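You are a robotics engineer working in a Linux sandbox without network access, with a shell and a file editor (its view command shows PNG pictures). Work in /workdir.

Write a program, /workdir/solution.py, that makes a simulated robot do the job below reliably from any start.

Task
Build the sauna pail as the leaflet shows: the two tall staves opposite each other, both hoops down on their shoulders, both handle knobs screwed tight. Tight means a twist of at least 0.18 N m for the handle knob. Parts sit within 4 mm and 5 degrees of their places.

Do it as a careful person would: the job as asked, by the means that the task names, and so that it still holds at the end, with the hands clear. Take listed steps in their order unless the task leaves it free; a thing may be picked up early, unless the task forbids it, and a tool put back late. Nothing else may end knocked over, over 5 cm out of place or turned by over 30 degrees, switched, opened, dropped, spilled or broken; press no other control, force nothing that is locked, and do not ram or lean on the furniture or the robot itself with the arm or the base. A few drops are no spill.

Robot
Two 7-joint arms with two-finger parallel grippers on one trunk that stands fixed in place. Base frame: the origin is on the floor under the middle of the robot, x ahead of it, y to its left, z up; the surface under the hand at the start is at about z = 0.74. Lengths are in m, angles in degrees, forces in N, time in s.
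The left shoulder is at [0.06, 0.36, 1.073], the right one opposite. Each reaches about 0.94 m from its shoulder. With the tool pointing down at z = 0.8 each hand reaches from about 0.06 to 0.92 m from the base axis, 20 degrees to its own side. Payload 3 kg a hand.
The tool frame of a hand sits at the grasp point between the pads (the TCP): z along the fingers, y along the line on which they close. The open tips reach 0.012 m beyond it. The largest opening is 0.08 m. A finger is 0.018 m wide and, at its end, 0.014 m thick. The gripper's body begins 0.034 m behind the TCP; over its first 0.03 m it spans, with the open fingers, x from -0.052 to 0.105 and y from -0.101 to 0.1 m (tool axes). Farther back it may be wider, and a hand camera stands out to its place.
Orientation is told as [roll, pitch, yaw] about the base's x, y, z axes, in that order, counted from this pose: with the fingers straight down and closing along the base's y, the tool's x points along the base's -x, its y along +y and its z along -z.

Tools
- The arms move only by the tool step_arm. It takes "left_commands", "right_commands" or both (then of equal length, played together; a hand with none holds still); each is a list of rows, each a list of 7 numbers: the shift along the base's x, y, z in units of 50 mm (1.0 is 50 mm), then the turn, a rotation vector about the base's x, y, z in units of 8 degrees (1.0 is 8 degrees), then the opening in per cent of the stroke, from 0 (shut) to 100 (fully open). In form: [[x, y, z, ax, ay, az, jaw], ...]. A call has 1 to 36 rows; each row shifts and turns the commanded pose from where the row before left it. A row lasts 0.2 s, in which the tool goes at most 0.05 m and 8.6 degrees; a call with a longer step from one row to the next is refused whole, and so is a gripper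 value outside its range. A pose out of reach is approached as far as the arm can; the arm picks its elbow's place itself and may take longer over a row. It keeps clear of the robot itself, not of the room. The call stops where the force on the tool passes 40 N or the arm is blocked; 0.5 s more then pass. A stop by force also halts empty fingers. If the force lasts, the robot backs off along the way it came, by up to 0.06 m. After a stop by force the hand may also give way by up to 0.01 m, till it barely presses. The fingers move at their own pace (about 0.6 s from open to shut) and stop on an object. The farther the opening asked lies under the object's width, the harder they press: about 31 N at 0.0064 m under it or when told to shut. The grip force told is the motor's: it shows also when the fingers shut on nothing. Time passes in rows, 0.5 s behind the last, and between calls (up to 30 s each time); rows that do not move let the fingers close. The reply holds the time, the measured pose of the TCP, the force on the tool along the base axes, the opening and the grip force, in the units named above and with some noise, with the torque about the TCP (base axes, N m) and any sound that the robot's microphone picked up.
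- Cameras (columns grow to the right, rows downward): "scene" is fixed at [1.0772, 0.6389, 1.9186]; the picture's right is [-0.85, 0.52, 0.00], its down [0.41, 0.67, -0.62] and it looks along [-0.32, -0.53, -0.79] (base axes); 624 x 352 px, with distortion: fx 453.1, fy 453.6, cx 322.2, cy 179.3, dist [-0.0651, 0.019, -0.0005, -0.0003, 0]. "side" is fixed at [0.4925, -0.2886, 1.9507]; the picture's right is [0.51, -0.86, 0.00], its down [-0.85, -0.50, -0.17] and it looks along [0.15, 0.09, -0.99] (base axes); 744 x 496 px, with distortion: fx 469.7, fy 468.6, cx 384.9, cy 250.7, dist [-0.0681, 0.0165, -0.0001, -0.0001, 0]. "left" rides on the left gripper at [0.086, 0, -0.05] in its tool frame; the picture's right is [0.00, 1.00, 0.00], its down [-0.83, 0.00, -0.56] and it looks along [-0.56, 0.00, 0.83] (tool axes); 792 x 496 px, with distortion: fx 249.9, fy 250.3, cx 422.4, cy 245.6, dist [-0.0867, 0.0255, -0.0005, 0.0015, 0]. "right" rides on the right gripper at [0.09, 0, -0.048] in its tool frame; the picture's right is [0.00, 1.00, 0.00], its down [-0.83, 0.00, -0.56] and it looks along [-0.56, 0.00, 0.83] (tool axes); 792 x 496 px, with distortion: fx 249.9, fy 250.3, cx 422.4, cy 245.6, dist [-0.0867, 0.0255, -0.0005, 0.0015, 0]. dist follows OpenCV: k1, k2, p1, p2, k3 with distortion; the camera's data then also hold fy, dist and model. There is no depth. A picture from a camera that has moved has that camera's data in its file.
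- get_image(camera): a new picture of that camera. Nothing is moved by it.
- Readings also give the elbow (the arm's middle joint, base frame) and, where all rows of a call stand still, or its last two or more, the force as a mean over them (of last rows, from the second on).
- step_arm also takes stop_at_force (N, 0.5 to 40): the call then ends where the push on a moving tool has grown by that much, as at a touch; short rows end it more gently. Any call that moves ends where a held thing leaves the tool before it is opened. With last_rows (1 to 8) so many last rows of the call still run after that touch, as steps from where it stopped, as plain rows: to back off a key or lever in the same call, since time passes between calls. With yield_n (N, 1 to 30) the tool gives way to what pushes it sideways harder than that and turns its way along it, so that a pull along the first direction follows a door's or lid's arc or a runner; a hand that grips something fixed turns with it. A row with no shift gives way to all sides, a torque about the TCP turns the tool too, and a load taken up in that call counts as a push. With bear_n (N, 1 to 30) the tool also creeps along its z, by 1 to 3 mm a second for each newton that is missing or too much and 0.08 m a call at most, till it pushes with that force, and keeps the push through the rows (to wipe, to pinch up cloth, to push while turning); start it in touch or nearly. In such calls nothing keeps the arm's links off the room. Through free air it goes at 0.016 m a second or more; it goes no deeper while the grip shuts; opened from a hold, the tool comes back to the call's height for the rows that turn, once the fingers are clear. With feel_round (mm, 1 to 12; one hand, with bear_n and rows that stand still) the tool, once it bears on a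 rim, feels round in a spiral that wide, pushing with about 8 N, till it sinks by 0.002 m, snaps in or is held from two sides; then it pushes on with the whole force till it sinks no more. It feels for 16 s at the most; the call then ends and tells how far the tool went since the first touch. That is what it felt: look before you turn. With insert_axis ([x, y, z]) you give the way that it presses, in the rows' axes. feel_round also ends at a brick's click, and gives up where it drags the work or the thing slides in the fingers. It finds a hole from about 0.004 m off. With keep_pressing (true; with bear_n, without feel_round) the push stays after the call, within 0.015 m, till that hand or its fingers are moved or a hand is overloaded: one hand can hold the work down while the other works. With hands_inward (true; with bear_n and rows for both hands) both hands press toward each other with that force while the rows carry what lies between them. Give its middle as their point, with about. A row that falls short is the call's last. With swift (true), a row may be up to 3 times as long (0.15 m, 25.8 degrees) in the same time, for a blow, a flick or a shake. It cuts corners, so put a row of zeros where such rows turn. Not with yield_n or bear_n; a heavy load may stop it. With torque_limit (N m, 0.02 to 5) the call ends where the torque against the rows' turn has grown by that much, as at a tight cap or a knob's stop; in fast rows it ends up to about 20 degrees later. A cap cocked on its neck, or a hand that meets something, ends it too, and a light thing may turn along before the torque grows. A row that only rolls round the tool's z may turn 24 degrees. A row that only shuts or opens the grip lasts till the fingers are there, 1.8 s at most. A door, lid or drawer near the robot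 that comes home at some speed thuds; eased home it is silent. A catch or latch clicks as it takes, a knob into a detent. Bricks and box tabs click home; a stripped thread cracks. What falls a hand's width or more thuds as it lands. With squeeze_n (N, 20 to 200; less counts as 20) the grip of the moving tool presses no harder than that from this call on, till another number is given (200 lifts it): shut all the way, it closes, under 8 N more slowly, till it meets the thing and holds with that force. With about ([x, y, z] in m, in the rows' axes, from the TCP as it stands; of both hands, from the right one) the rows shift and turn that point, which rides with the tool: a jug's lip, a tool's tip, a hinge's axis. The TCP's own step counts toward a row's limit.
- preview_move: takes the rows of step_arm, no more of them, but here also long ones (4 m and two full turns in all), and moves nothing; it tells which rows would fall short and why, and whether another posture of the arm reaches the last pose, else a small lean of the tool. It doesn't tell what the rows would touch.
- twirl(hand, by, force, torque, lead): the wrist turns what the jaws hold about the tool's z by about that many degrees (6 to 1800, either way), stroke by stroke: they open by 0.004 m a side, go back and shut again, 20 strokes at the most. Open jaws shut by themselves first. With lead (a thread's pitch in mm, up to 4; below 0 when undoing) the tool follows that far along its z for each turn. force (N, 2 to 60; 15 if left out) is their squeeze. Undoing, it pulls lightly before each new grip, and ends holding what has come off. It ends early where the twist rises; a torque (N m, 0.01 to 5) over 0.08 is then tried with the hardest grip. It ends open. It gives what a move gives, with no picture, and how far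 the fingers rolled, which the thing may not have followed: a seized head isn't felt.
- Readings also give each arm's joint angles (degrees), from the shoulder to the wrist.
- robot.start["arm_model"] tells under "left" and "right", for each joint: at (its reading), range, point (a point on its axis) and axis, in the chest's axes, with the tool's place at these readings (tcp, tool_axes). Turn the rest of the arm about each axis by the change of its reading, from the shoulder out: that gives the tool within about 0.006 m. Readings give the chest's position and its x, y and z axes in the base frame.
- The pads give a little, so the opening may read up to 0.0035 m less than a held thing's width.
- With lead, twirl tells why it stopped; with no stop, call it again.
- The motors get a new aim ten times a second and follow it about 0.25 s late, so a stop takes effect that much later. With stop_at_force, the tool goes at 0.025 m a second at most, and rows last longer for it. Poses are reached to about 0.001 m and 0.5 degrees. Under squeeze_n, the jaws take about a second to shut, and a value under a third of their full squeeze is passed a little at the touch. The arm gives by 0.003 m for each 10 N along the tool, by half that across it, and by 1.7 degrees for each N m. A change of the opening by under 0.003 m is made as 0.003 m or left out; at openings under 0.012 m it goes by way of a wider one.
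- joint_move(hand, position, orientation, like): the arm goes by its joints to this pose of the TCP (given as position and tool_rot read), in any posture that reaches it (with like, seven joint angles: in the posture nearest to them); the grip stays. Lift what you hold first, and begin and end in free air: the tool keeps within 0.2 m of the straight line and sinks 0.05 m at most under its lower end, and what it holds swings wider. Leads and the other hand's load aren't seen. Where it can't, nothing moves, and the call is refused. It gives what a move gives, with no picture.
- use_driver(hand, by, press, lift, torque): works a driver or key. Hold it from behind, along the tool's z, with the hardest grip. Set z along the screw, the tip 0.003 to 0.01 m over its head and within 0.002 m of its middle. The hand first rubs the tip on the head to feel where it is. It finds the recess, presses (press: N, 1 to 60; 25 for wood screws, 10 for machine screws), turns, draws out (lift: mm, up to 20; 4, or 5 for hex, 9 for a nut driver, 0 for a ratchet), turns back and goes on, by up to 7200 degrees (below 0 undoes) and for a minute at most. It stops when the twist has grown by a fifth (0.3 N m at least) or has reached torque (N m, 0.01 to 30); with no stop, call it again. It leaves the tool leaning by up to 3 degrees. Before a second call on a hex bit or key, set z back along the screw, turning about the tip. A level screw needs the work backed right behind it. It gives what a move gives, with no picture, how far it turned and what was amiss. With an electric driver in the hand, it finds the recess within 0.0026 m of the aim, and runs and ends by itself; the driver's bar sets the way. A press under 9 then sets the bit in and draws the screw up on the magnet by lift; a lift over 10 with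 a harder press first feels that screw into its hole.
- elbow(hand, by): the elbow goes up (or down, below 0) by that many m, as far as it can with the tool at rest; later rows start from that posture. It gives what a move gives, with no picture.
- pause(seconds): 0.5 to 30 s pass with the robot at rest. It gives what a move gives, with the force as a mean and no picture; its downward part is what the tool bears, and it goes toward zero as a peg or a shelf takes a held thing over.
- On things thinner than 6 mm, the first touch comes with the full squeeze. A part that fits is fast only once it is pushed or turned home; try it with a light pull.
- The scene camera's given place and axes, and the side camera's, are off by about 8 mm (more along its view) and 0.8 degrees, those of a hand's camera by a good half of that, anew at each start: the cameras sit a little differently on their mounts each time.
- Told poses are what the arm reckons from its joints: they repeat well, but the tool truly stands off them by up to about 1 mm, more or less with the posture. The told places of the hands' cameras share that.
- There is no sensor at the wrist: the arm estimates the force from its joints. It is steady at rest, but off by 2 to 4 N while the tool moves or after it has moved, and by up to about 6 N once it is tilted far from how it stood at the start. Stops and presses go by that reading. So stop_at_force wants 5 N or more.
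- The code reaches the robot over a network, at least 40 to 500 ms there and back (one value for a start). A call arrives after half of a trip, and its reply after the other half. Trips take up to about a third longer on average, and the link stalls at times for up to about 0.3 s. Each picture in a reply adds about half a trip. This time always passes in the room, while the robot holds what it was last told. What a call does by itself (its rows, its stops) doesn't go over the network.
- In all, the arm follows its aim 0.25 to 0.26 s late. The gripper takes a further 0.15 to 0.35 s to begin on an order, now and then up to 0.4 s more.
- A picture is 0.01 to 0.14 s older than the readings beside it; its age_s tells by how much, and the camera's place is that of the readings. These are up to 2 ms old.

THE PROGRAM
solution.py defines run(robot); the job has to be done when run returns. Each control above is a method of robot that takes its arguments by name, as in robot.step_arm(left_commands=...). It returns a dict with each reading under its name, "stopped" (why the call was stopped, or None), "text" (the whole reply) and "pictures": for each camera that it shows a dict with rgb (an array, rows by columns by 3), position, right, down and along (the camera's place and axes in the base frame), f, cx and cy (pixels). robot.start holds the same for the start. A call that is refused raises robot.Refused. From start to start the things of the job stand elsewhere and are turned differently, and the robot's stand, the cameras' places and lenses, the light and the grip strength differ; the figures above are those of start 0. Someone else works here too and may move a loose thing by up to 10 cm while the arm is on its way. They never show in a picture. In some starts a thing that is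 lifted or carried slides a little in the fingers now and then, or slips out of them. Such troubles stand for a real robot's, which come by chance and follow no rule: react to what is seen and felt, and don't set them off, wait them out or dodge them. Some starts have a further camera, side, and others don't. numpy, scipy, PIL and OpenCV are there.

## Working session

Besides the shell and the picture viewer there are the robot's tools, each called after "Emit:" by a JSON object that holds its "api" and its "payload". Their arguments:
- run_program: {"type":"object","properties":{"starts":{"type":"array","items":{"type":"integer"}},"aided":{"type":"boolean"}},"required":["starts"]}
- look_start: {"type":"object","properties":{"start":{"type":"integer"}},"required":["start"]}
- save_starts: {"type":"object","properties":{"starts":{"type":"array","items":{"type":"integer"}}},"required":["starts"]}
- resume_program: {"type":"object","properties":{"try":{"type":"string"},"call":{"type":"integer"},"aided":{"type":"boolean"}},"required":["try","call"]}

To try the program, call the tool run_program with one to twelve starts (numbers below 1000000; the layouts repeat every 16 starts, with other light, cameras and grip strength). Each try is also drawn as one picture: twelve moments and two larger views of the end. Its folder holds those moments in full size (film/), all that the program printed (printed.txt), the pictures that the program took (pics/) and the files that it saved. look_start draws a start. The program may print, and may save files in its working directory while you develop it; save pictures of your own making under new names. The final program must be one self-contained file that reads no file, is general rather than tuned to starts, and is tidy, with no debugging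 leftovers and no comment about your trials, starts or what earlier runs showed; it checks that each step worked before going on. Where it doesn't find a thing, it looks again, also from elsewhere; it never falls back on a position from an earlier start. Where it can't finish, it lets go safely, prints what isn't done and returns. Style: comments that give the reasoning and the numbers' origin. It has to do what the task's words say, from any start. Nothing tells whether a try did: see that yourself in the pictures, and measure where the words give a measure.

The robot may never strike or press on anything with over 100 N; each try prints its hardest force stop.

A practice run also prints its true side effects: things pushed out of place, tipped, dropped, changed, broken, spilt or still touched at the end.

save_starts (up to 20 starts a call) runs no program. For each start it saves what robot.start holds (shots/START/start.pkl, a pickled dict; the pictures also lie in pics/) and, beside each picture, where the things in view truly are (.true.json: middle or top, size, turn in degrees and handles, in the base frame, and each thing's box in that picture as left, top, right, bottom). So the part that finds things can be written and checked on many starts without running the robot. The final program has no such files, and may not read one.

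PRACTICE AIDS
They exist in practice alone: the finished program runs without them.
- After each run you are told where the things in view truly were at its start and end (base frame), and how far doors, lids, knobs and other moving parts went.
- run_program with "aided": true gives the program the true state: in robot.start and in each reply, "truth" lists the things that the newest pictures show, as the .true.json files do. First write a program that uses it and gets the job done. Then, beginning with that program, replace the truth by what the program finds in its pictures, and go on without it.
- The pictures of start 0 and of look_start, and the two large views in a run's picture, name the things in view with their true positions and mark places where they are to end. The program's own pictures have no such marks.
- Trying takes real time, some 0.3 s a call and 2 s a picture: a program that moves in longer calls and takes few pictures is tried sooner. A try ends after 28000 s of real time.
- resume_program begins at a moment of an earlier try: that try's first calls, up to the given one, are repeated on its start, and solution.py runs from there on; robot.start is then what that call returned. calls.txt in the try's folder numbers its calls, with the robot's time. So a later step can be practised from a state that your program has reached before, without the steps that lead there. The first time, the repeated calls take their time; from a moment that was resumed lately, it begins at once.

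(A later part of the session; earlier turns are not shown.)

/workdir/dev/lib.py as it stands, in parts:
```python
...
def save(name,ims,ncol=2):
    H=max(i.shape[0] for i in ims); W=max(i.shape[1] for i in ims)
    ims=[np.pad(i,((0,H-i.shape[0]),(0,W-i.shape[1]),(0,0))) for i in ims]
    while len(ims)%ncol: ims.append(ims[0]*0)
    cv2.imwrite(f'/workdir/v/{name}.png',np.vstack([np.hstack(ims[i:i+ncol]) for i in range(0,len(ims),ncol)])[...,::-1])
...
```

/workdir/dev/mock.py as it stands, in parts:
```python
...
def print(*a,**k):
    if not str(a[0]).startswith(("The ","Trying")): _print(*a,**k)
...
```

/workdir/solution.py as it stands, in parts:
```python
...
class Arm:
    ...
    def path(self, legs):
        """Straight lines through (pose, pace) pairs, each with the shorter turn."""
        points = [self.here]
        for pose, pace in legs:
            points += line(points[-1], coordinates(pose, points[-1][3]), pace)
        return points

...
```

Emit:
{"api": "run_program", "payload": {"starts": [57,58,59,60,61,62,63,64,65,66,67,68]}}

```text
start 57: the program ran to its end; ended at 1618 s after 443 calls; force stops 0; side effects: none; picture: runs/049_start57/film.png
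truly, at the start (base frame, m): pail bottom middle [0.752, -0.202, 0.754], turned -99.0 degrees; tall handle stave middle [0.635, 0.24, 0.866], turned 89.0 degrees; short stave middle [0.563, -0.023, 0.819], turned 89.0 degrees; short stave middle [0.564, 0.03, 0.819], turned 89.0 degrees; short stave middle [0.565, 0.083, 0.819], turned 89.0 degrees; short stave middle [0.567, 0.136, 0.819], turned 89.0 degrees; short stave middle [0.568, 0.189, 0.819], turned 89.0 degrees; tall handle stave middle [0.634, 0.187, 0.866], turned 89.0 degrees; short stave middle [0.569, 0.242, 0.819], turned 89.0 degrees; short stave middle [0.629, -0.024, 0.819], turned 89.0 degrees; short stave middle [0.63, 0.029, 0.819], turned 89.0 degrees; short stave middle [0.631, 0.081, 0.819], turned 89.0 degrees; short stave middle [0.633, 0.134, 0.819], turned 89.0 degrees; wide hoop middle [0.803, 0.06, 0.752], turned -70.0 degrees; narrow hoop middle [0.81, -0.489, 0.747], turned -86.0 degrees; pail liner middle [0.61, -0.593, 0.809], turned -90.0 degrees
truly, at the end (base frame, m): pail bottom middle [0.717, -0.202, 0.754], turned -100.0 degrees; tall handle stave middle [0.639, -0.231, 0.867], turned 108.0 degrees; short stave middle [0.634, -0.188, 0.82], turned 81.0 degrees; short stave middle [0.77, -0.137, 0.82], turned -40.0 degrees; short stave middle [0.652, -0.148, 0.82], turned 50.0 degrees; short stave middle [0.688, -0.123, 0.82], turned 20.0 degrees; short stave middle [0.747, -0.28, 0.82], turned -160.0 degrees; tall handle stave middle [0.795, -0.172, 0.867], turned -71.0 degrees; short stave middle [0.663, -0.266, 0.82], turned 140.0 degrees; short stave middle [0.8, -0.216, 0.82], turned -100.0 degrees; short stave middle [0.782, -0.255, 0.82], turned -129.0 degrees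; short stave middle [0.703, -0.284, 0.82], turned 171.0 degrees; short stave middle [0.731, -0.119, 0.82], turned -10.0 degrees; wide hoop middle [0.717, -0.202, 0.81], turned -69.0 degrees; narrow hoop middle [0.717, -0.201, 0.865], turned 110.0 degrees; pail liner middle [0.718, -0.201, 0.837], turned -37.0 degrees
The first knob has taken 0.25 N m.
The second knob has taken 0.27 N m.
The pail is built.

start 58: the program ran to its end; ended at 1419 s after 470 calls; force stops 1, the hardest at 40 N; side effects: none; picture: runs/049_start58/film.png
truly, at the start (base frame, m): pail bottom middle [0.77, -0.212, 0.754], turned -104.0 degrees; tall handle stave middle [0.665, 0.218, 0.866], turned 88.0 degrees; short stave middle [0.59, -0.045, 0.819], turned 88.0 degrees; short stave middle [0.592, 0.008, 0.819], turned 88.0 degrees; short stave middle [0.594, 0.061, 0.819], turned 88.0 degrees; short stave middle [0.595, 0.114, 0.819], turned 88.0 degrees; short stave middle [0.597, 0.167, 0.819], turned 88.0 degrees; tall handle stave middle [0.663, 0.165, 0.866], turned 88.0 degrees; short stave middle [0.599, 0.22, 0.819], turned 88.0 degrees; short stave middle [0.656, -0.047, 0.819], turned 88.0 degrees; short stave middle [0.658, 0.006, 0.819], turned 88.0 degrees; short stave middle [0.66, 0.059, 0.819], turned 88.0 degrees; short stave middle [0.661, 0.112, 0.819], turned 88.0 degrees; wide hoop middle [0.848, 0.083, 0.752], turned -97.0 degrees; narrow hoop middle [0.81, -0.45, 0.747], turned -90.0 degrees; pail liner middle [0.627, -0.596, 0.809], turned -87.0 degrees
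truly, at the end (base frame, m): pail bottom middle [0.729, -0.22, 0.754], turned -104.0 degrees; tall handle stave middle [0.81, -0.197, 0.867], turned -76.0 degrees; short stave middle [0.648, -0.2, 0.82], turned 76.0 degrees; short stave middle [0.788, -0.16, 0.82], turned -44.0 degrees; short stave middle [0.669, -0.162, 0.82], turned 46.0 degrees; short stave middle [0.706, -0.139, 0.82], turned 16.0 degrees; short stave middle [0.749, -0.139, 0.82], turned -14.0 degrees; tall handle stave middle [0.649, -0.244, 0.867], turned 104.0 degrees; short stave middle [0.671, -0.281, 0.82], turned 136.0 degrees; short stave middle [0.811, -0.24, 0.82], turned -103.0 degrees; short stave middle [0.79, -0.278, 0.82], turned -134.0 degrees; short stave middle [0.753, -0.301, 0.82], turned -164.0 degrees; short stave middle [0.709, -0.302, 0.82], turned 166.0 degrees; wide hoop middle [0.73, -0.221, 0.81], turned -74.0 degrees; narrow hoop middle [0.73, -0.22, 0.865], turned -73.0 degrees; pail liner middle [0.729, -0.221, 0.837], turned -130.0 degrees
Trying again, as the pail's bottom is out of reach.
The first knob has taken 0.28 N m.
The second knob has taken 0.30 N m.
The pail is built.

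start 59: the program ran to its end; ended at 1431 s after 440 calls; force stops 0; side effects: none; picture: runs/049_start59/film.png
truly, at the start (base frame, m): pail bottom middle [0.722, -0.186, 0.754], turned -86.0 degrees; tall handle stave middle [0.63, 0.249, 0.866], turned 94.0 degrees; short stave middle [0.582, -0.02, 0.819], turned 94.0 degrees; short stave middle [0.578, 0.033, 0.819], turned 94.0 degrees; short stave middle [0.575, 0.086, 0.819], turned 94.0 degrees; short stave middle [0.571, 0.139, 0.819], turned 94.0 degrees; short stave middle [0.567, 0.192, 0.819], turned 94.0 degrees; tall handle stave middle [0.633, 0.196, 0.866], turned 94.0 degrees; short stave middle [0.564, 0.245, 0.819], turned 94.0 degrees; short stave middle [0.648, -0.015, 0.819], turned 94.0 degrees; short stave middle [0.644, 0.038, 0.819], turned 94.0 degrees; short stave middle [0.641, 0.09, 0.819], turned 94.0 degrees; short stave middle [0.637, 0.143, 0.819], turned 94.0 degrees; wide hoop middle [0.829, 0.077, 0.752], turned -67.0 degrees; narrow hoop middle [0.81, -0.45, 0.747], turned -90.0 degrees; pail liner middle [0.631, -0.581, 0.809], turned -91.0 degrees
truly, at the end (base frame, m): pail bottom middle [0.723, -0.186, 0.754], turned -87.0 degrees; tall handle stave middle [0.653, -0.233, 0.867], turned 121.0 degrees; short stave middle [0.639, -0.191, 0.82], turned 94.0 degrees; short stave middle [0.76, -0.111, 0.82], turned -27.0 degrees; short stave middle [0.677, -0.116, 0.82], turned 33.0 degrees; short stave middle [0.648, -0.149, 0.82], turned 63.0 degrees; short stave middle [0.718, -0.103, 0.82], turned 3.0 degrees; tall handle stave middle [0.793, -0.14, 0.867], turned -58.0 degrees; short stave middle [0.685, -0.262, 0.82], turned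 152.0 degrees; short stave middle [0.807, -0.182, 0.82], turned -86.0 degrees; short stave middle [0.798, -0.224, 0.82], turned -117.0 degrees; short stave middle [0.769, -0.256, 0.82], turned -147.0 degrees; short stave middle [0.728, -0.27, 0.82], turned -177.0 degrees; wide hoop middle [0.722, -0.187, 0.81], turned -57.0 degrees; narrow hoop middle [0.722, -0.187, 0.865], turned -57.0 degrees; pail liner middle [0.725, -0.185, 0.837], turned 89.0 degrees
Trying again, as the handle bar is not in the fingers.
The first knob has taken 0.28 N m.
The second knob has taken 0.29 N m.
The pail is built.

start 60: the program ran to its end; ended at 1585 s after 452 calls; force stops 0; side effects: none; picture: runs/049_start60/film.png
truly, at the start (base frame, m): pail bottom middle [0.776, -0.189, 0.754], turned -117.0 degrees; tall handle stave middle [0.639, 0.264, 0.866], turned 92.0 degrees; short stave middle [0.583, -0.003, 0.819], turned 92.0 degrees; short stave middle [0.581, 0.05, 0.819], turned 92.0 degrees; short stave middle [0.579, 0.103, 0.819], turned 92.0 degrees; short stave middle [0.577, 0.156, 0.819], turned 92.0 degrees; short stave middle [0.575, 0.209, 0.819], turned 92.0 degrees; tall handle stave middle [0.641, 0.211, 0.866], turned 92.0 degrees; short stave middle [0.573, 0.262, 0.819], turned 92.0 degrees; short stave middle [0.649, -0.001, 0.819], turned 92.0 degrees; short stave middle [0.647, 0.052, 0.819], turned 92.0 degrees; short stave middle [0.645, 0.105, 0.819], turned 92.0 degrees; short stave middle [0.643, 0.158, 0.819], turned 92.0 degrees; wide hoop middle [0.819, 0.128, 0.752], turned -88.0 degrees; narrow hoop middle [0.812, -0.49, 0.747], turned -92.0 degrees; pail liner middle [0.618, -0.604, 0.809], turned -86.0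 degrees
truly, at the end (base frame, m): pail bottom middle [0.723, -0.201, 0.754], turned -118.0 degrees; tall handle stave middle [0.652, -0.246, 0.867], turned 120.0 degrees; short stave middle [0.638, -0.205, 0.82], turned 93.0 degrees; short stave middle [0.762, -0.127, 0.82], turned -28.0 degrees; short stave middle [0.678, -0.13, 0.82], turned 32.0 degrees; short stave middle [0.648, -0.162, 0.82], turned 62.0 degrees; short stave middle [0.72, -0.117, 0.82], turned 2.0 degrees; tall handle stave middle [0.793, -0.157, 0.867], turned -60.0 degrees; short stave middle [0.683, -0.276, 0.82], turned 152.0 degrees; short stave middle [0.807, -0.198, 0.82], turned -87.0 degrees; short stave middle [0.797, -0.24, 0.82], turned -118.0 degrees; short stave middle [0.767, -0.273, 0.82], turned -148.0 degrees; short stave middle [0.726, -0.286, 0.82], turned -178.0 degrees; wide hoop middle [0.723, -0.201, 0.81], turned -58.0 degrees; narrow hoop middle [0.723, -0.201, 0.865], turned 122.0 degrees; pail liner middle [0.722, -0.202, 0.837], turned 126.0 degrees
The first knob has taken 0.31 N m.
The second knob has taken 0.27 N m.
The pail is built.

start 61: the program ran to its end; ended at 1830 s after 636 calls; force stops 0; side effects: none; picture: runs/049_start61/film.png
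truly, at the start (base frame, m): pail bottom middle [0.76, -0.196, 0.754], turned -71.0 degrees; tall handle stave middle [0.622, 0.256, 0.866], turned 92.0 degrees; short stave middle [0.564, -0.011, 0.819], turned 92.0 degrees; short stave middle [0.562, 0.042, 0.819], turned 92.0 degrees; short stave middle [0.561, 0.095, 0.819], turned 92.0 degrees; short stave middle [0.559, 0.148, 0.819], turned 92.0 degrees; short stave middle [0.558, 0.201, 0.819], turned 92.0 degrees; tall handle stave middle [0.624, 0.203, 0.866], turned 92.0 degrees; short stave middle [0.557, 0.254, 0.819], turned 92.0 degrees; short stave middle [0.63, -0.009, 0.819], turned 92.0 degrees; short stave middle [0.628, 0.044, 0.819], turned 92.0 degrees; short stave middle [0.627, 0.097, 0.819], turned 92.0 degrees; short stave middle [0.625, 0.15, 0.819], turned 92.0 degrees; wide hoop middle [0.89, 0.091, 0.752], turned -115.0 degrees; narrow hoop middle [0.827, -0.496, 0.747], turned -92.0 degrees; pail liner middle [0.627, -0.589, 0.809], turned -83.0 degrees
truly, at the end (base frame, m): pail bottom middle [0.713, -0.195, 0.754], turned -71.0 degrees; tall handle stave middle [0.767, -0.132, 0.867], turned -42.0 degrees; short stave middle [0.633, -0.222, 0.82], turned 109.0 degrees; short stave middle [0.729, -0.112, 0.82], turned -12.0 degrees; short stave middle [0.63, -0.179, 0.82], turned 79.0 degrees; short stave middle [0.649, -0.139, 0.82], turned 49.0 degrees; short stave middle [0.685, -0.115, 0.82], turned 19.0 degrees; tall handle stave middle [0.658, -0.258, 0.867], turned 137.0 degrees; short stave middle [0.697, -0.278, 0.82], turned 169.0 degrees; short stave middle [0.792, -0.168, 0.82], turned -71.0 degrees; short stave middle [0.777, -0.25, 0.82], turned -131.0 degrees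; short stave middle [0.796, -0.211, 0.82], turned -100.0 degrees; short stave middle [0.741, -0.275, 0.82], turned -161.0 degrees; wide hoop middle [0.713, -0.195, 0.81], turned 139.0 degrees; narrow hoop middle [0.713, -0.195, 0.865], turned -41.0 degrees; pail liner middle [0.713, -0.194, 0.837], turned -112.0 degrees
Trying again, as the handle bar is not where it was.
The first knob has taken 0.31 N m.
The second knob has taken 0.29 N m.
The pail is built.

start 62: the program ran to its end; ended at 1554 s after 539 calls; force stops 0; side effects: none; picture: runs/049_start62/film.png
truly, at the start (base frame, m): pail bottom middle [0.724, -0.203, 0.754], turned -98.0 degrees; tall handle stave middle [0.636, 0.268, 0.866], turned 94.0 degrees; short stave middle [0.587, 0.0, 0.819], turned 94.0 degrees; short stave middle [0.583, 0.053, 0.819], turned 94.0 degrees; short stave middle [0.58, 0.105, 0.819], turned 94.0 degrees; short stave middle [0.577, 0.158, 0.819], turned 94.0 degrees; short stave middle [0.573, 0.211, 0.819], turned 94.0 degrees; tall handle stave middle [0.639, 0.215, 0.866], turned 94.0 degrees; short stave middle [0.57, 0.264, 0.819], turned 94.0 degrees; short stave middle [0.653, 0.004, 0.819], turned 94.0 degrees; short stave middle [0.649, 0.057, 0.819], turned 94.0 degrees; short stave middle [0.646, 0.11, 0.819], turned 94.0 degrees; short stave middle [0.642, 0.163, 0.819], turned 94.0 degrees; wide hoop middle [0.889, 0.076, 0.752], turned -93.0 degrees; narrow hoop middle [0.826, -0.444, 0.747], turned -83.0 degrees; pail liner middle [0.629, -0.614, 0.809], turned -93.0 degrees
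truly, at the end (base frame, m): pail bottom middle [0.724, -0.203, 0.754], turned -98.0 degrees; tall handle stave middle [0.802, -0.172, 0.867], turned -70.0 degrees; short stave middle [0.642, -0.191, 0.82], turned 82.0 degrees; short stave middle [0.776, -0.137, 0.82], turned -38.0 degrees; short stave middle [0.658, -0.151, 0.82], turned 52.0 degrees; short stave middle [0.693, -0.125, 0.82], turned 22.0 degrees; short stave middle [0.712, -0.286, 0.82], turned 172.0 degrees; tall handle stave middle [0.647, -0.234, 0.867], turned 110.0 degrees; short stave middle [0.673, -0.269, 0.82], turned 141.0 degrees; short stave middle [0.808, -0.215, 0.82], turned -98.0 degrees; short stave middle [0.791, -0.255, 0.821], turned -128.0 degrees; short stave middle [0.756, -0.281, 0.82], turned -158.0 degrees; short stave middle [0.736, -0.119, 0.82], turned -8.0 degrees; wide hoop middle [0.724, -0.203, 0.81], turned -68.0 degrees; narrow hoop middle [0.724, -0.203, 0.865], turned 112.0 degrees; pail liner middle [0.725, -0.204, 0.837], turned 63.0 degrees
The first knob has taken 0.32 N m.
The second knob has taken 0.33 N m.
The pail is built.

start 63: the program ran to its end; ended at 1442 s after 477 calls; force stops 0; side effects: none; picture: runs/049_start63/film.png
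truly, at the start (base frame, m): pail bottom middle [0.729, -0.217, 0.754], turned -90.0 degrees; tall handle stave middle [0.629, 0.23, 0.866], turned 95.0 degrees; short stave middle [0.584, -0.039, 0.819], turned 95.0 degrees; short stave middle [0.58, 0.013, 0.819], turned 95.0 degrees; short stave middle [0.576, 0.066, 0.819], turned 95.0 degrees; short stave middle [0.572, 0.119, 0.819], turned 95.0 degrees; short stave middle [0.567, 0.172, 0.819], turned 95.0 degrees; tall handle stave middle [0.633, 0.177, 0.866], turned 95.0 degrees; short stave middle [0.563, 0.225, 0.819], turned 95.0 degrees; short stave middle [0.65, -0.034, 0.819], turned 95.0 degrees; short stave middle [0.646, 0.019, 0.819], turned 95.0 degrees; short stave middle [0.642, 0.072, 0.819], turned 95.0 degrees; short stave middle [0.637, 0.124, 0.819], turned 95.0 degrees; wide hoop middle [0.857, 0.065, 0.752], turned -122.0 degrees; narrow hoop middle [0.81, -0.45, 0.747], turned -90.0 degrees; pail liner middle [0.623, -0.593, 0.809], turned -79.0 degrees
truly, at the end (base frame, m): pail bottom middle [0.729, -0.217, 0.754], turned -90.0 degrees; tall handle stave middle [0.656, -0.259, 0.867], turned 118.0 degrees; short stave middle [0.644, -0.217, 0.82], turned 91.0 degrees; short stave middle [0.77, -0.144, 0.82], turned -31.0 degrees; short stave middle [0.729, -0.133, 0.82], turned 1.0 degrees; short stave middle [0.656, -0.175, 0.82], turned 61.0 degrees; short stave middle [0.686, -0.144, 0.82], turned 30.0 degrees; tall handle stave middle [0.801, -0.175, 0.867], turned -62.0 degrees; short stave middle [0.687, -0.29, 0.82], turned 150.0 degrees; short stave middle [0.812, -0.217, 0.82], turned -90.0 degrees; short stave middle [0.801, -0.258, 0.82], turned -119.0 degrees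; short stave middle [0.728, -0.301, 0.82], turned -180.0 degrees; short stave middle [0.771, -0.289, 0.82], turned -149.0 degrees; wide hoop middle [0.728, -0.217, 0.81], turned 120.0 degrees; narrow hoop middle [0.729, -0.217, 0.865], turned -60.0 degrees; pail liner middle [0.728, -0.216, 0.837], turned -130.0 degrees
The first knob has taken 0.26 N m.
The second knob has taken 0.31 N m.
The pail is built.

start 64: the program ran to its end; ended at 1529 s after 493 calls; force stops 0; side effects: none; picture: runs/049_start64/film.png
truly, at the start (base frame, m): pail bottom middle [0.74, -0.18, 0.754], turned -86.0 degrees; tall handle stave middle [0.648, 0.231, 0.866], turned 85.0 degrees; short stave middle [0.557, -0.026, 0.819], turned 85.0 degrees; short stave middle [0.562, 0.026, 0.819], turned 85.0 degrees; short stave middle [0.567, 0.079, 0.819], turned 85.0 degrees; short stave middle [0.572, 0.132, 0.819], turned 85.0 degrees; short stave middle [0.577, 0.185, 0.819], turned 85.0 degrees; tall handle stave middle [0.643, 0.178, 0.866], turned 85.0 degrees; short stave middle [0.582, 0.237, 0.819], turned 85.0 degrees; short stave middle [0.623, -0.033, 0.819], turned 85.0 degrees; short stave middle [0.628, 0.02, 0.819], turned 85.0 degrees; short stave middle [0.633, 0.073, 0.819], turned 85.0 degrees; short stave middle [0.638, 0.126, 0.819], turned 85.0 degrees; wide hoop middle [0.805, 0.055, 0.752], turned -88.0 degrees; narrow hoop middle [0.819, -0.458, 0.747], turned -91.0 degrees; pail liner middle [0.632, -0.595, 0.809], turned -89.0 degrees
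truly, at the end (base frame, m): pail bottom middle [0.718, -0.202, 0.754], turned -88.0 degrees; tall handle stave middle [0.788, -0.157, 0.867], turned -60.0 degrees; short stave middle [0.801, -0.199, 0.82], turned -88.0 degrees; short stave middle [0.634, -0.204, 0.82], turned 93.0 degrees; short stave middle [0.673, -0.131, 0.82], turned 32.0 degrees; short stave middle [0.715, -0.118, 0.82], turned 2.0 degrees; short stave middle [0.644, -0.162, 0.82], turned 62.0 degrees; tall handle stave middle [0.647, -0.246, 0.867], turned 120.0 degrees; short stave middle [0.678, -0.276, 0.82], turned 152.0 degrees; short stave middle [0.792, -0.241, 0.82], turned -118.0 degrees; short stave middle [0.757, -0.127, 0.82], turned -28.0 degrees; short stave middle [0.762, -0.273, 0.82], turned -148.0 degrees; short stave middle [0.72, -0.285, 0.82], turned -178.0 degrees; wide hoop middle [0.718, -0.202, 0.81], turned -57.0 degrees; narrow hoop middle [0.717, -0.202, 0.865], turned 123.0 degrees; pail liner middle [0.719, -0.202, 0.837], turned 4.0 degrees
Trying again, as the first knob has slid in the fingers.
The first knob has taken 0.24 N m.
The second knob has taken 0.26 N m.
The pail is built.

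start 65: the program ran to its end; ended at 1616 s after 589 calls; force stops 0; side effects: none; picture: runs/049_start65/film.png
truly, at the start (base frame, m): pail bottom middle [0.726, -0.207, 0.754], turned -79.0 degrees; tall handle stave middle [0.619, 0.243, 0.866], turned 93.0 degrees; short stave middle [0.569, -0.026, 0.819], turned 93.0 degrees; short stave middle [0.566, 0.027, 0.819], turned 93.0 degrees; short stave middle [0.562, 0.08, 0.819], turned 93.0 degrees; short stave middle [0.559, 0.133, 0.819], turned 93.0 degrees; short stave middle [0.556, 0.186, 0.819], turned 93.0 degrees; tall handle stave middle [0.622, 0.19, 0.866], turned 93.0 degrees; short stave middle [0.553, 0.239, 0.819], turned 93.0 degrees; short stave middle [0.635, -0.022, 0.819], turned 93.0 degrees; short stave middle [0.631, 0.031, 0.819], turned 93.0 degrees; short stave middle [0.628, 0.084, 0.819], turned 93.0 degrees; short stave middle [0.625, 0.137, 0.819], turned 93.0 degrees; wide hoop middle [0.866, 0.105, 0.752], turned -55.0 degrees; narrow hoop middle [0.81, -0.45, 0.747], turned -90.0 degrees; pail liner middle [0.631, -0.617, 0.809], turned -85.0 degrees
truly, at the end (base frame, m): pail bottom middle [0.727, -0.207, 0.754], turned -79.0 degrees; tall handle stave middle [0.663, -0.262, 0.867], turned 128.0 degrees; short stave middle [0.644, -0.223, 0.82], turned 101.0 degrees; short stave middle [0.754, -0.128, 0.82], turned -20.0 degrees; short stave middle [0.672, -0.144, 0.82], turned 39.0 degrees; short stave middle [0.712, -0.125, 0.82], turned 10.0 degrees; short stave middle [0.647, -0.179, 0.82], turned 70.0 degrees; tall handle stave middle [0.79, -0.153, 0.867], turned -52.0 degrees; short stave middle [0.699, -0.286, 0.82], turned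 161.0 degrees; short stave middle [0.809, -0.192, 0.82], turned -78.0 degrees; short stave middle [0.743, -0.29, 0.82], turned -169.0 degrees; short stave middle [0.806, -0.235, 0.82], turned -109.0 degrees; short stave middle [0.782, -0.271, 0.82], turned -139.0 degrees; wide hoop middle [0.727, -0.207, 0.81], turned -50.0 degrees; narrow hoop middle [0.727, -0.206, 0.865], turned 129.0 degrees; pail liner middle [0.724, -0.206, 0.837], turned 20.0 degrees
Trying again, as the wide hoop is not where it was.
The first knob has taken 0.27 N m.
The second knob has taken 0.25 N m.
The pail is built.

start 66: the program ran to its end; ended at 1644 s after 567 calls; force stops 0; side effects: none; picture: runs/049_start66/film.png
truly, at the start (base frame, m): pail bottom middle [0.735, -0.194, 0.754], turned -89.0 degrees; tall handle stave middle [0.66, 0.214, 0.866], turned 88.0 degrees; short stave middle [0.583, -0.049, 0.819], turned 88.0 degrees; short stave middle [0.586, 0.004, 0.819], turned 88.0 degrees; short stave middle [0.588, 0.057, 0.819], turned 88.0 degrees; short stave middle [0.59, 0.11, 0.819], turned 88.0 degrees; short stave middle [0.592, 0.163, 0.819], turned 88.0 degrees; tall handle stave middle [0.658, 0.161, 0.866], turned 88.0 degrees; short stave middle [0.594, 0.216, 0.819], turned 88.0 degrees; short stave middle [0.649, -0.051, 0.819], turned 88.0 degrees; short stave middle [0.652, 0.002, 0.819], turned 88.0 degrees; short stave middle [0.654, 0.055, 0.819], turned 88.0 degrees; short stave middle [0.656, 0.108, 0.819], turned 88.0 degrees; wide hoop middle [0.809, 0.05, 0.752], turned -88.0 degrees; narrow hoop middle [0.82, -0.444, 0.747], turned -85.0 degrees; pail liner middle [0.616, -0.571, 0.809], turned -93.0 degrees
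truly, at the end (base frame, m): pail bottom middle [0.713, -0.195, 0.754], turned -88.0 degrees; tall handle stave middle [0.642, -0.239, 0.867], turned 120.0 degrees; short stave middle [0.628, -0.197, 0.82], turned 92.0 degrees; short stave middle [0.673, -0.269, 0.82], turned 151.0 degrees; short stave middle [0.787, -0.235, 0.82], turned -118.0 degrees; short stave middle [0.668, -0.123, 0.82], turned 32.0 degrees; short stave middle [0.753, -0.121, 0.82], turned -29.0 degrees; tall handle stave middle [0.784, -0.151, 0.867], turned -61.0 degrees; short stave middle [0.711, -0.111, 0.82], turned 1.0 degrees; short stave middle [0.797, -0.193, 0.82], turned -88.0 degrees; short stave middle [0.639, -0.155, 0.82], turned 62.0 degrees; short stave middle [0.757, -0.266, 0.82], turned -148.0 degrees; short stave middle [0.715, -0.278, 0.82], turned -178.0 degrees; wide hoop middle [0.712, -0.196, 0.81], turned -58.0 degrees; narrow hoop middle [0.712, -0.195, 0.865], turned 122.0 degrees; pail liner middle [0.713, -0.195, 0.837], turned -18.0 degrees
Trying again, as the liner has slid in the fingers.
Trying again, as the liner has slid in the fingers.
The first knob has taken 0.29 N m.
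The second knob has taken 0.26 N m.
The pail is built.

start 67: the program ran to its end; ended at 1574 s after 572 calls; force stops 0; side effects: none; picture: runs/049_start67/film.png
truly, at the start (base frame, m): pail bottom middle [0.736, -0.2, 0.754], turned -91.0 degrees; tall handle stave middle [0.637, 0.224, 0.866], turned 86.0 degrees; short stave middle [0.554, -0.036, 0.819], turned 86.0 degrees; short stave middle [0.558, 0.017, 0.819], turned 86.0 degrees; short stave middle [0.561, 0.07, 0.819], turned 86.0 degrees; short stave middle [0.564, 0.123, 0.819], turned 86.0 degrees; short stave middle [0.568, 0.175, 0.819], turned 86.0 degrees; tall handle stave middle [0.633, 0.171, 0.866], turned 86.0 degrees; short stave middle [0.571, 0.228, 0.819], turned 86.0 degrees; short stave middle [0.62, -0.04, 0.819], turned 86.0 degrees; short stave middle [0.623, 0.013, 0.819], turned 86.0 degrees; short stave middle [0.627, 0.065, 0.819], turned 86.0 degrees; short stave middle [0.63, 0.118, 0.819], turned 86.0 degrees; wide hoop middle [0.858, 0.074, 0.752], turned -58.0 degrees; narrow hoop middle [0.81, -0.431, 0.747], turned -91.0 degrees; pail liner middle [0.62, -0.566, 0.809], turned -83.0 degrees
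truly, at the end (base frame, m): pail bottom middle [0.72, -0.2, 0.754], turned -91.0 degrees; tall handle stave middle [0.794, -0.16, 0.867], turned -62.0 degrees; short stave middle [0.636, -0.197, 0.82], turned 89.0 degrees; short stave middle [0.804, -0.202, 0.82], turned -92.0 degrees; short stave middle [0.648, -0.156, 0.82], turned 59.0 degrees; short stave middle [0.68, -0.126, 0.82], turned 29.0 degrees; short stave middle [0.76, -0.274, 0.82], turned -151.0 degrees; tall handle stave middle [0.646, -0.24, 0.867], turned 116.0 degrees; short stave middle [0.676, -0.272, 0.82], turned 149.0 degrees; short stave middle [0.722, -0.116, 0.82], turned -1.0 degrees; short stave middle [0.763, -0.128, 0.82], turned -31.0 degrees; short stave middle [0.791, -0.244, 0.82], turned -122.0 degrees; short stave middle [0.718, -0.284, 0.82], turned 178.0 degrees; wide hoop middle [0.721, -0.2, 0.81], turned -61.0 degrees; narrow hoop middle [0.72, -0.199, 0.865], turned 119.0 degrees; pail liner middle [0.72, -0.2, 0.837], turned -105.0 degrees
The first knob has taken 0.24 N m.
The second knob has taken 0.22 N m.
The pail is built.

start 68: the program ran to its end; ended at 1499 s after 475 calls; force stops 0; side effects: none; picture: runs/049_start68/film.png
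truly, at the start (base frame, m): pail bottom middle [0.782, -0.21, 0.754], turned -74.0 degrees; tall handle stave middle [0.664, 0.232, 0.866], turned 89.0 degrees; short stave middle [0.595, -0.032, 0.819], turned 89.0 degrees; short stave middle [0.596, 0.021, 0.819], turned 89.0 degrees; short stave middle [0.596, 0.074, 0.819], turned 89.0 degrees; short stave middle [0.597, 0.127, 0.819], turned 89.0 degrees; short stave middle [0.598, 0.18, 0.819], turned 89.0 degrees; tall handle stave middle [0.664, 0.179, 0.866], turned 89.0 degrees; short stave middle [0.598, 0.233, 0.819], turned 89.0 degrees; short stave middle [0.661, -0.033, 0.819], turned 89.0 degrees; short stave middle [0.662, 0.02, 0.819], turned 89.0 degrees; short stave middle [0.662, 0.073, 0.819], turned 89.0 degrees; short stave middle [0.663, 0.126, 0.819], turned 89.0 degrees; wide hoop middle [0.808, 0.085, 0.752], turned -95.0 degrees; narrow hoop middle [0.825, -0.454, 0.747], turned -91.0 degrees; pail liner middle [0.619, -0.554, 0.809], turned -85.0 degrees
truly, at the end (base frame, m): pail bottom middle [0.726, -0.221, 0.754], turned -76.0 degrees; tall handle stave middle [0.645, -0.242, 0.867], turned 102.0 degrees; short stave middle [0.646, -0.199, 0.82], turned 74.0 degrees; short stave middle [0.786, -0.163, 0.82], turned -45.0 degrees; short stave middle [0.706, -0.14, 0.82], turned 14.0 degrees; short stave middle [0.668, -0.162, 0.82], turned 44.0 degrees; short stave middle [0.749, -0.141, 0.82], turned -16.0 degrees; tall handle stave middle [0.808, -0.201, 0.867], turned -78.0 degrees; short stave middle [0.666, -0.28, 0.82], turned 134.0 degrees; short stave middle [0.808, -0.244, 0.82], turned -106.0 degrees; short stave middle [0.786, -0.282, 0.82], turned -136.0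 degrees; short stave middle [0.748, -0.303, 0.82], turned -166.0 degrees; short stave middle [0.704, -0.303, 0.82], turned 164.0 degrees; wide hoop middle [0.727, -0.222, 0.81], turned -76.0 degrees; narrow hoop middle [0.727, -0.222, 0.865], turned 104.0 degrees; pail liner middle [0.726, -0.222, 0.837], turned -4.0 degrees
The first knob has taken 0.34 N m.
The second knob has taken 0.24 N m.
The pail is built.
```

```bash
cd /workdir; cmp solution.py dev/solution_v9.py && echo same; ls runs | tail -20; ls runs/049_start58 runs/049_start58/film; cat /tmp/mockA.txt | tail -40
```

```text
same
047_start50
047_start51
047_start52
047_start53
047_start54
047_start55
047_start56
048_start48
049_start57
049_start58
049_start59
049_start60
049_start61
049_start62
049_start63
049_start64
049_start65
049_start66
049_start67
049_start68
runs/049_start58:
calls.txt
film
film.png
pics
printed.txt
solution.py

runs/049_start58/film:
00_0s.png
01_69s.png
02_118s.png
03_153s.png
04_218s.png
05_305s.png
06_435s.png
07_607s.png
08_835s.png
09_1022s.png
10_1238s.png
11_1419s.png
2 ok phi=31 t=874 cpu=36 sw=21  OUT {}
3 ok phi=29 t=828 cpu=63 sw=54  OUT {}
5 ok phi=33 t=858 cpu=217 sw=35  OUT {}
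7 ok phi=44 t=807 cpu=129 sw=17  OUT {}
8 ok phi=33 t=806 cpu=98 sw=20  OUT {'wide hoop': [6, 1]}
9 ok phi=21 t=771 cpu=78 sw=18  OUT {}
10 ok phi=46 t=822 cpu=85 sw=25  OUT {}
11 ok phi=34 t=763 cpu=77 sw=32  OUT {}
13 ok phi=49 t=823 cpu=91 sw=26  OUT {}
14 ok phi=22 t=808 cpu=52 sw=16  OUT {}
15 ok phi=30 t=803 cpu=57 sw=29  OUT {}
```

```bash
cd /workdir; for k in 58 59; do echo == $k; cat runs/049_start$k/printed.txt; done; grep -n -i "stop\|force" runs/049_start58/calls.txt | head -40
```

```text
== 58
Trying again, as the pail's bottom is out of reach.
The first knob has taken 0.28 N m.
The second knob has taken 0.30 N m.
The pail is built.
== 59
Trying again, as the handle bar is not in the fingers.
The first knob has taken 0.28 N m.
The second knob has taken 0.29 N m.
The pail is built.
```

```bash
cd /workdir; head -40 runs/049_start58/calls.txt | cut -c1-220; python - <<'E'
from PIL import Image, ImageDraw
import glob
ims=[]
for k in range(57,69):
    f=sorted(glob.glob(f'runs/049_start{k}/film/*.png'))[-1]
    im=Image.open(f).convert('RGB'); print(k,f,im.size)
    ims.append((k,im))
w,h=ims[0][1].size
for part in range(2):
    M=Image.new('RGB',(w*3,h*2))
    for i,(k,im) in enumerate(ims[part*6:part*6+6]):
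        d=ImageDraw.Draw(im); d.text((5,5),str(k),fill=(255,255,0))
        M.paste(im,((i%3)*w,(i//3)*h))
    M.save(f'/tmp/end049_{part}.png')
print(Image.open('runs/049_start58/film.png').size)
E
```

```text
1 1.8 s step_arm
2 3.5 s step_arm
3 6.8 s step_arm
4 9.4 s step_arm
5 9.5 s get_image
6 12.6 s step_arm
7 12.6 s get_image
8 15.9 s step_arm
9 16.0 s get_image
10 19.7 s step_arm
11 19.8 s get_image
12 52.1 s step_arm
13 52.1 s get_image
14 59.0 s step_arm
15 62.2 s step_arm
16 62.2 s get_image
17 69.2 s step_arm
18 72.4 s step_arm
19 72.5 s get_image
20 84.7 s step_arm
21 89.3 s step_arm
22 89.4 s get_image
23 91.6 s step_arm
24 93.0 s step_arm
25 94.9 s step_arm
26 95.0 s get_image
27 97.1 s step_arm
28 97.2 s get_image
29 99.6 s step_arm
30 101.4 s step_arm
31 103.2 s step_arm
32 103.3 s get_image
33 107.6 s step_arm
34 107.7 s get_image
35 110.1 s step_arm
36 111.5 s step_arm
37 113.5 s step_arm
38 113.5 s get_image
39 115.4 s step_arm
40 115.5 s get_image
57 runs/049_start57/film/11_1618s.png (640, 400)
58 runs/049_start58/film/11_1419s.png (640, 400)
59 runs/049_start59/film/11_1431s.png (640, 400)
60 runs/049_start60/film/11_1585s.png (640, 400)
61 runs/049_start61/film/11_1830s.png (640, 400)
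62 runs/049_start62/film/11_1554s.png (640, 400)
63 runs/049_start63/film/11_1442s.png (640, 400)
64 runs/049_start64/film/11_1529s.png (640, 400)
65 runs/049_start65/film/11_1616s.png (640, 400)
66 runs/049_start66/film/11_1644s.png (640, 400)
67 runs/049_start67/film/11_1574s.png (640, 400)
68 runs/049_start68/film/11_1499s.png (640, 400)
(1280, 1000)
```

View /workdir/runs/049_start58/film.png

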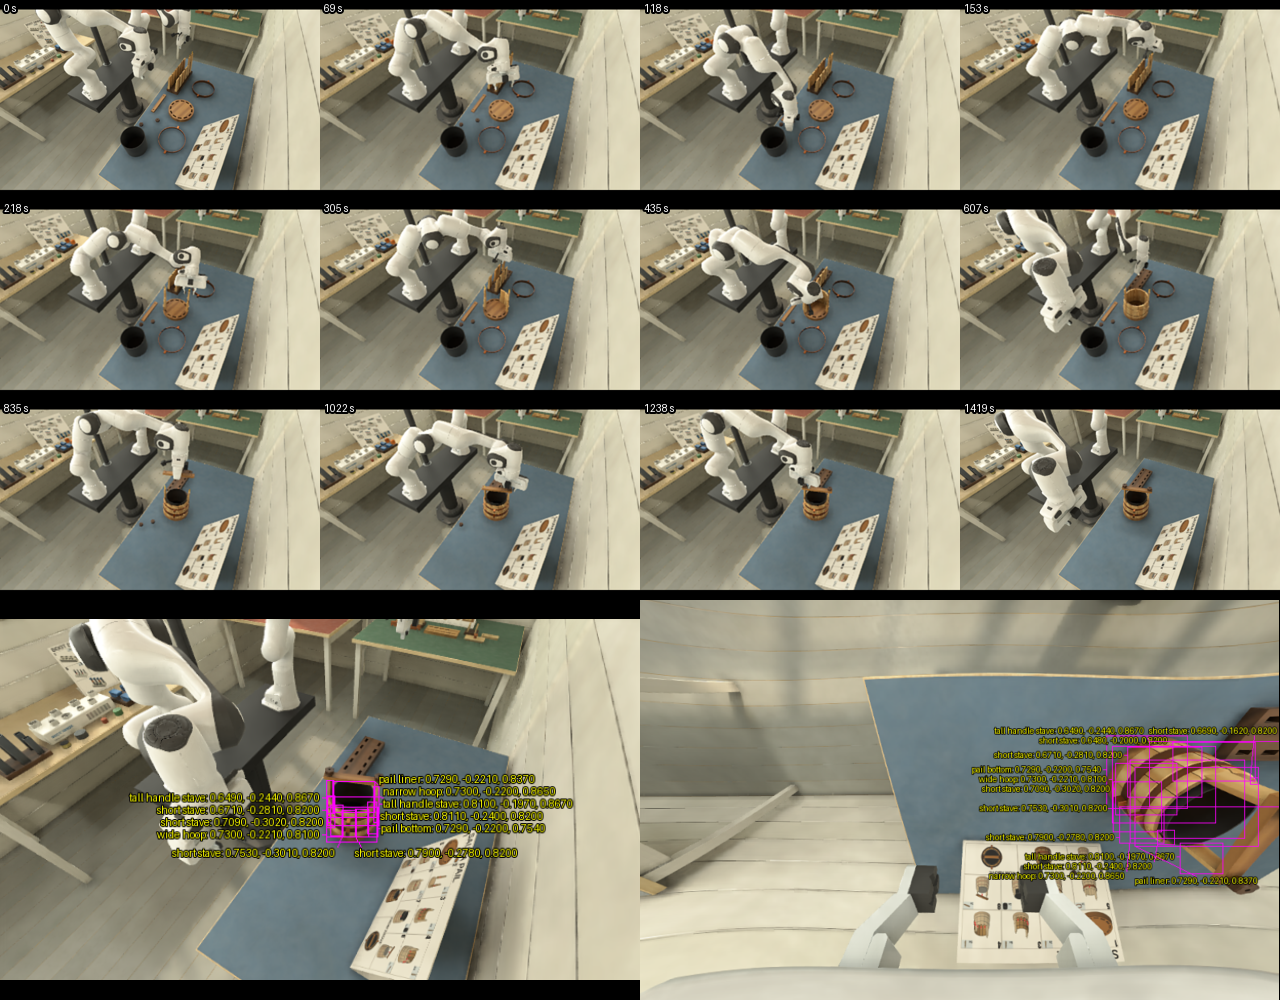

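```bash
cd /workdir; python - <<'E'
from PIL import Image, ImageDraw
import glob,os
for k in range(57,69):
    fs=sorted(glob.glob(f'runs/049_start{k}/pics/*.png'))
    print(k,len(fs),[os.path.basename(f) for f in fs[-6:]])
E
grep -n "out of reach" solution.py; tail -30 runs/049_start58/calls.txt
```

```text
57 136 ['441_right.png', '446_right.png', '457_right.png', '486_right.png', '489_right.png', '491_right.png']
58 143 ['465_right.png', '470_right.png', '481_right.png', '516_right.png', '519_right.png', '521_right.png']
59 133 ['438_right.png', '443_right.png', '454_right.png', '484_right.png', '487_right.png', '489_right.png']
60 136 ['446_right.png', '451_right.png', '462_right.png', '496_right.png', '499_right.png', '501_right.png']
61 175 ['627_right.png', '632_right.png', '643_right.png', '684_right.png', '687_right.png', '689_right.png']
62 151 ['526_right.png', '531_right.png', '542_right.png', '584_right.png', '587_right.png', '591_right.png']
63 145 ['475_right.png', '480_right.png', '491_right.png', '521_right.png', '524_right.png', '526_right.png']
64 142 ['484_right.png', '489_right.png', '500_right.png', '538_right.png', '541_right.png', '543_right.png']
65 169 ['593_right.png', '598_right.png', '609_right.png', '634_right.png', '637_right.png', '640_right.png']
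66 163 ['555_right.png', '560_right.png', '571_right.png', '613_right.png', '616_right.png', '619_right.png']
67 156 ['538_right.png', '543_right.png', '554_right.png', '616_right.png', '619_right.png', '622_right.png']
68 144 ['480_right.png', '485_right.png', '496_right.png', '519_right.png', '522_right.png', '525_right.png']
1724:            nearer = np.clip(np.linalg.norm(away) - 0.75, 0, 0.06)  # than the middle, if that is out of reach
1730:                raise Trouble("the pail's bottom is out of reach")
1811:            raise Trouble("the staves are out of reach")
1821:            raise Trouble(f"the {part.name} is out of reach")
441 1367.9 s step_arm
442 1369.7 s step_arm
443 1370.4 s step_arm
444 1371.8 s step_arm
445 1373.2 s step_arm
446 1375.0 s step_arm
447 1375.7 s step_arm
448 1377.6 s step_arm
449 1379.0 s step_arm
450 1380.9 s step_arm
451 1381.7 s step_arm
452 1383.0 s step_arm
453 1384.4 s step_arm
454 1386.2 s step_arm
455 1387.0 s step_arm
456 1388.8 s step_arm
457 1390.2 s step_arm
458 1392.0 s step_arm
459 1392.7 s step_arm
460 1393.7 s step_arm
461 1395.4 s step_arm
462 1395.5 s get_image
463 1401.0 s step_arm
464 1403.6 s step_arm
465 1403.6 s get_image
466 1407.4 s step_arm
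467 1407.5 s get_image
468 1412.7 s step_arm
469 1413.6 s step_arm
470 1419.1 s step_arm
```

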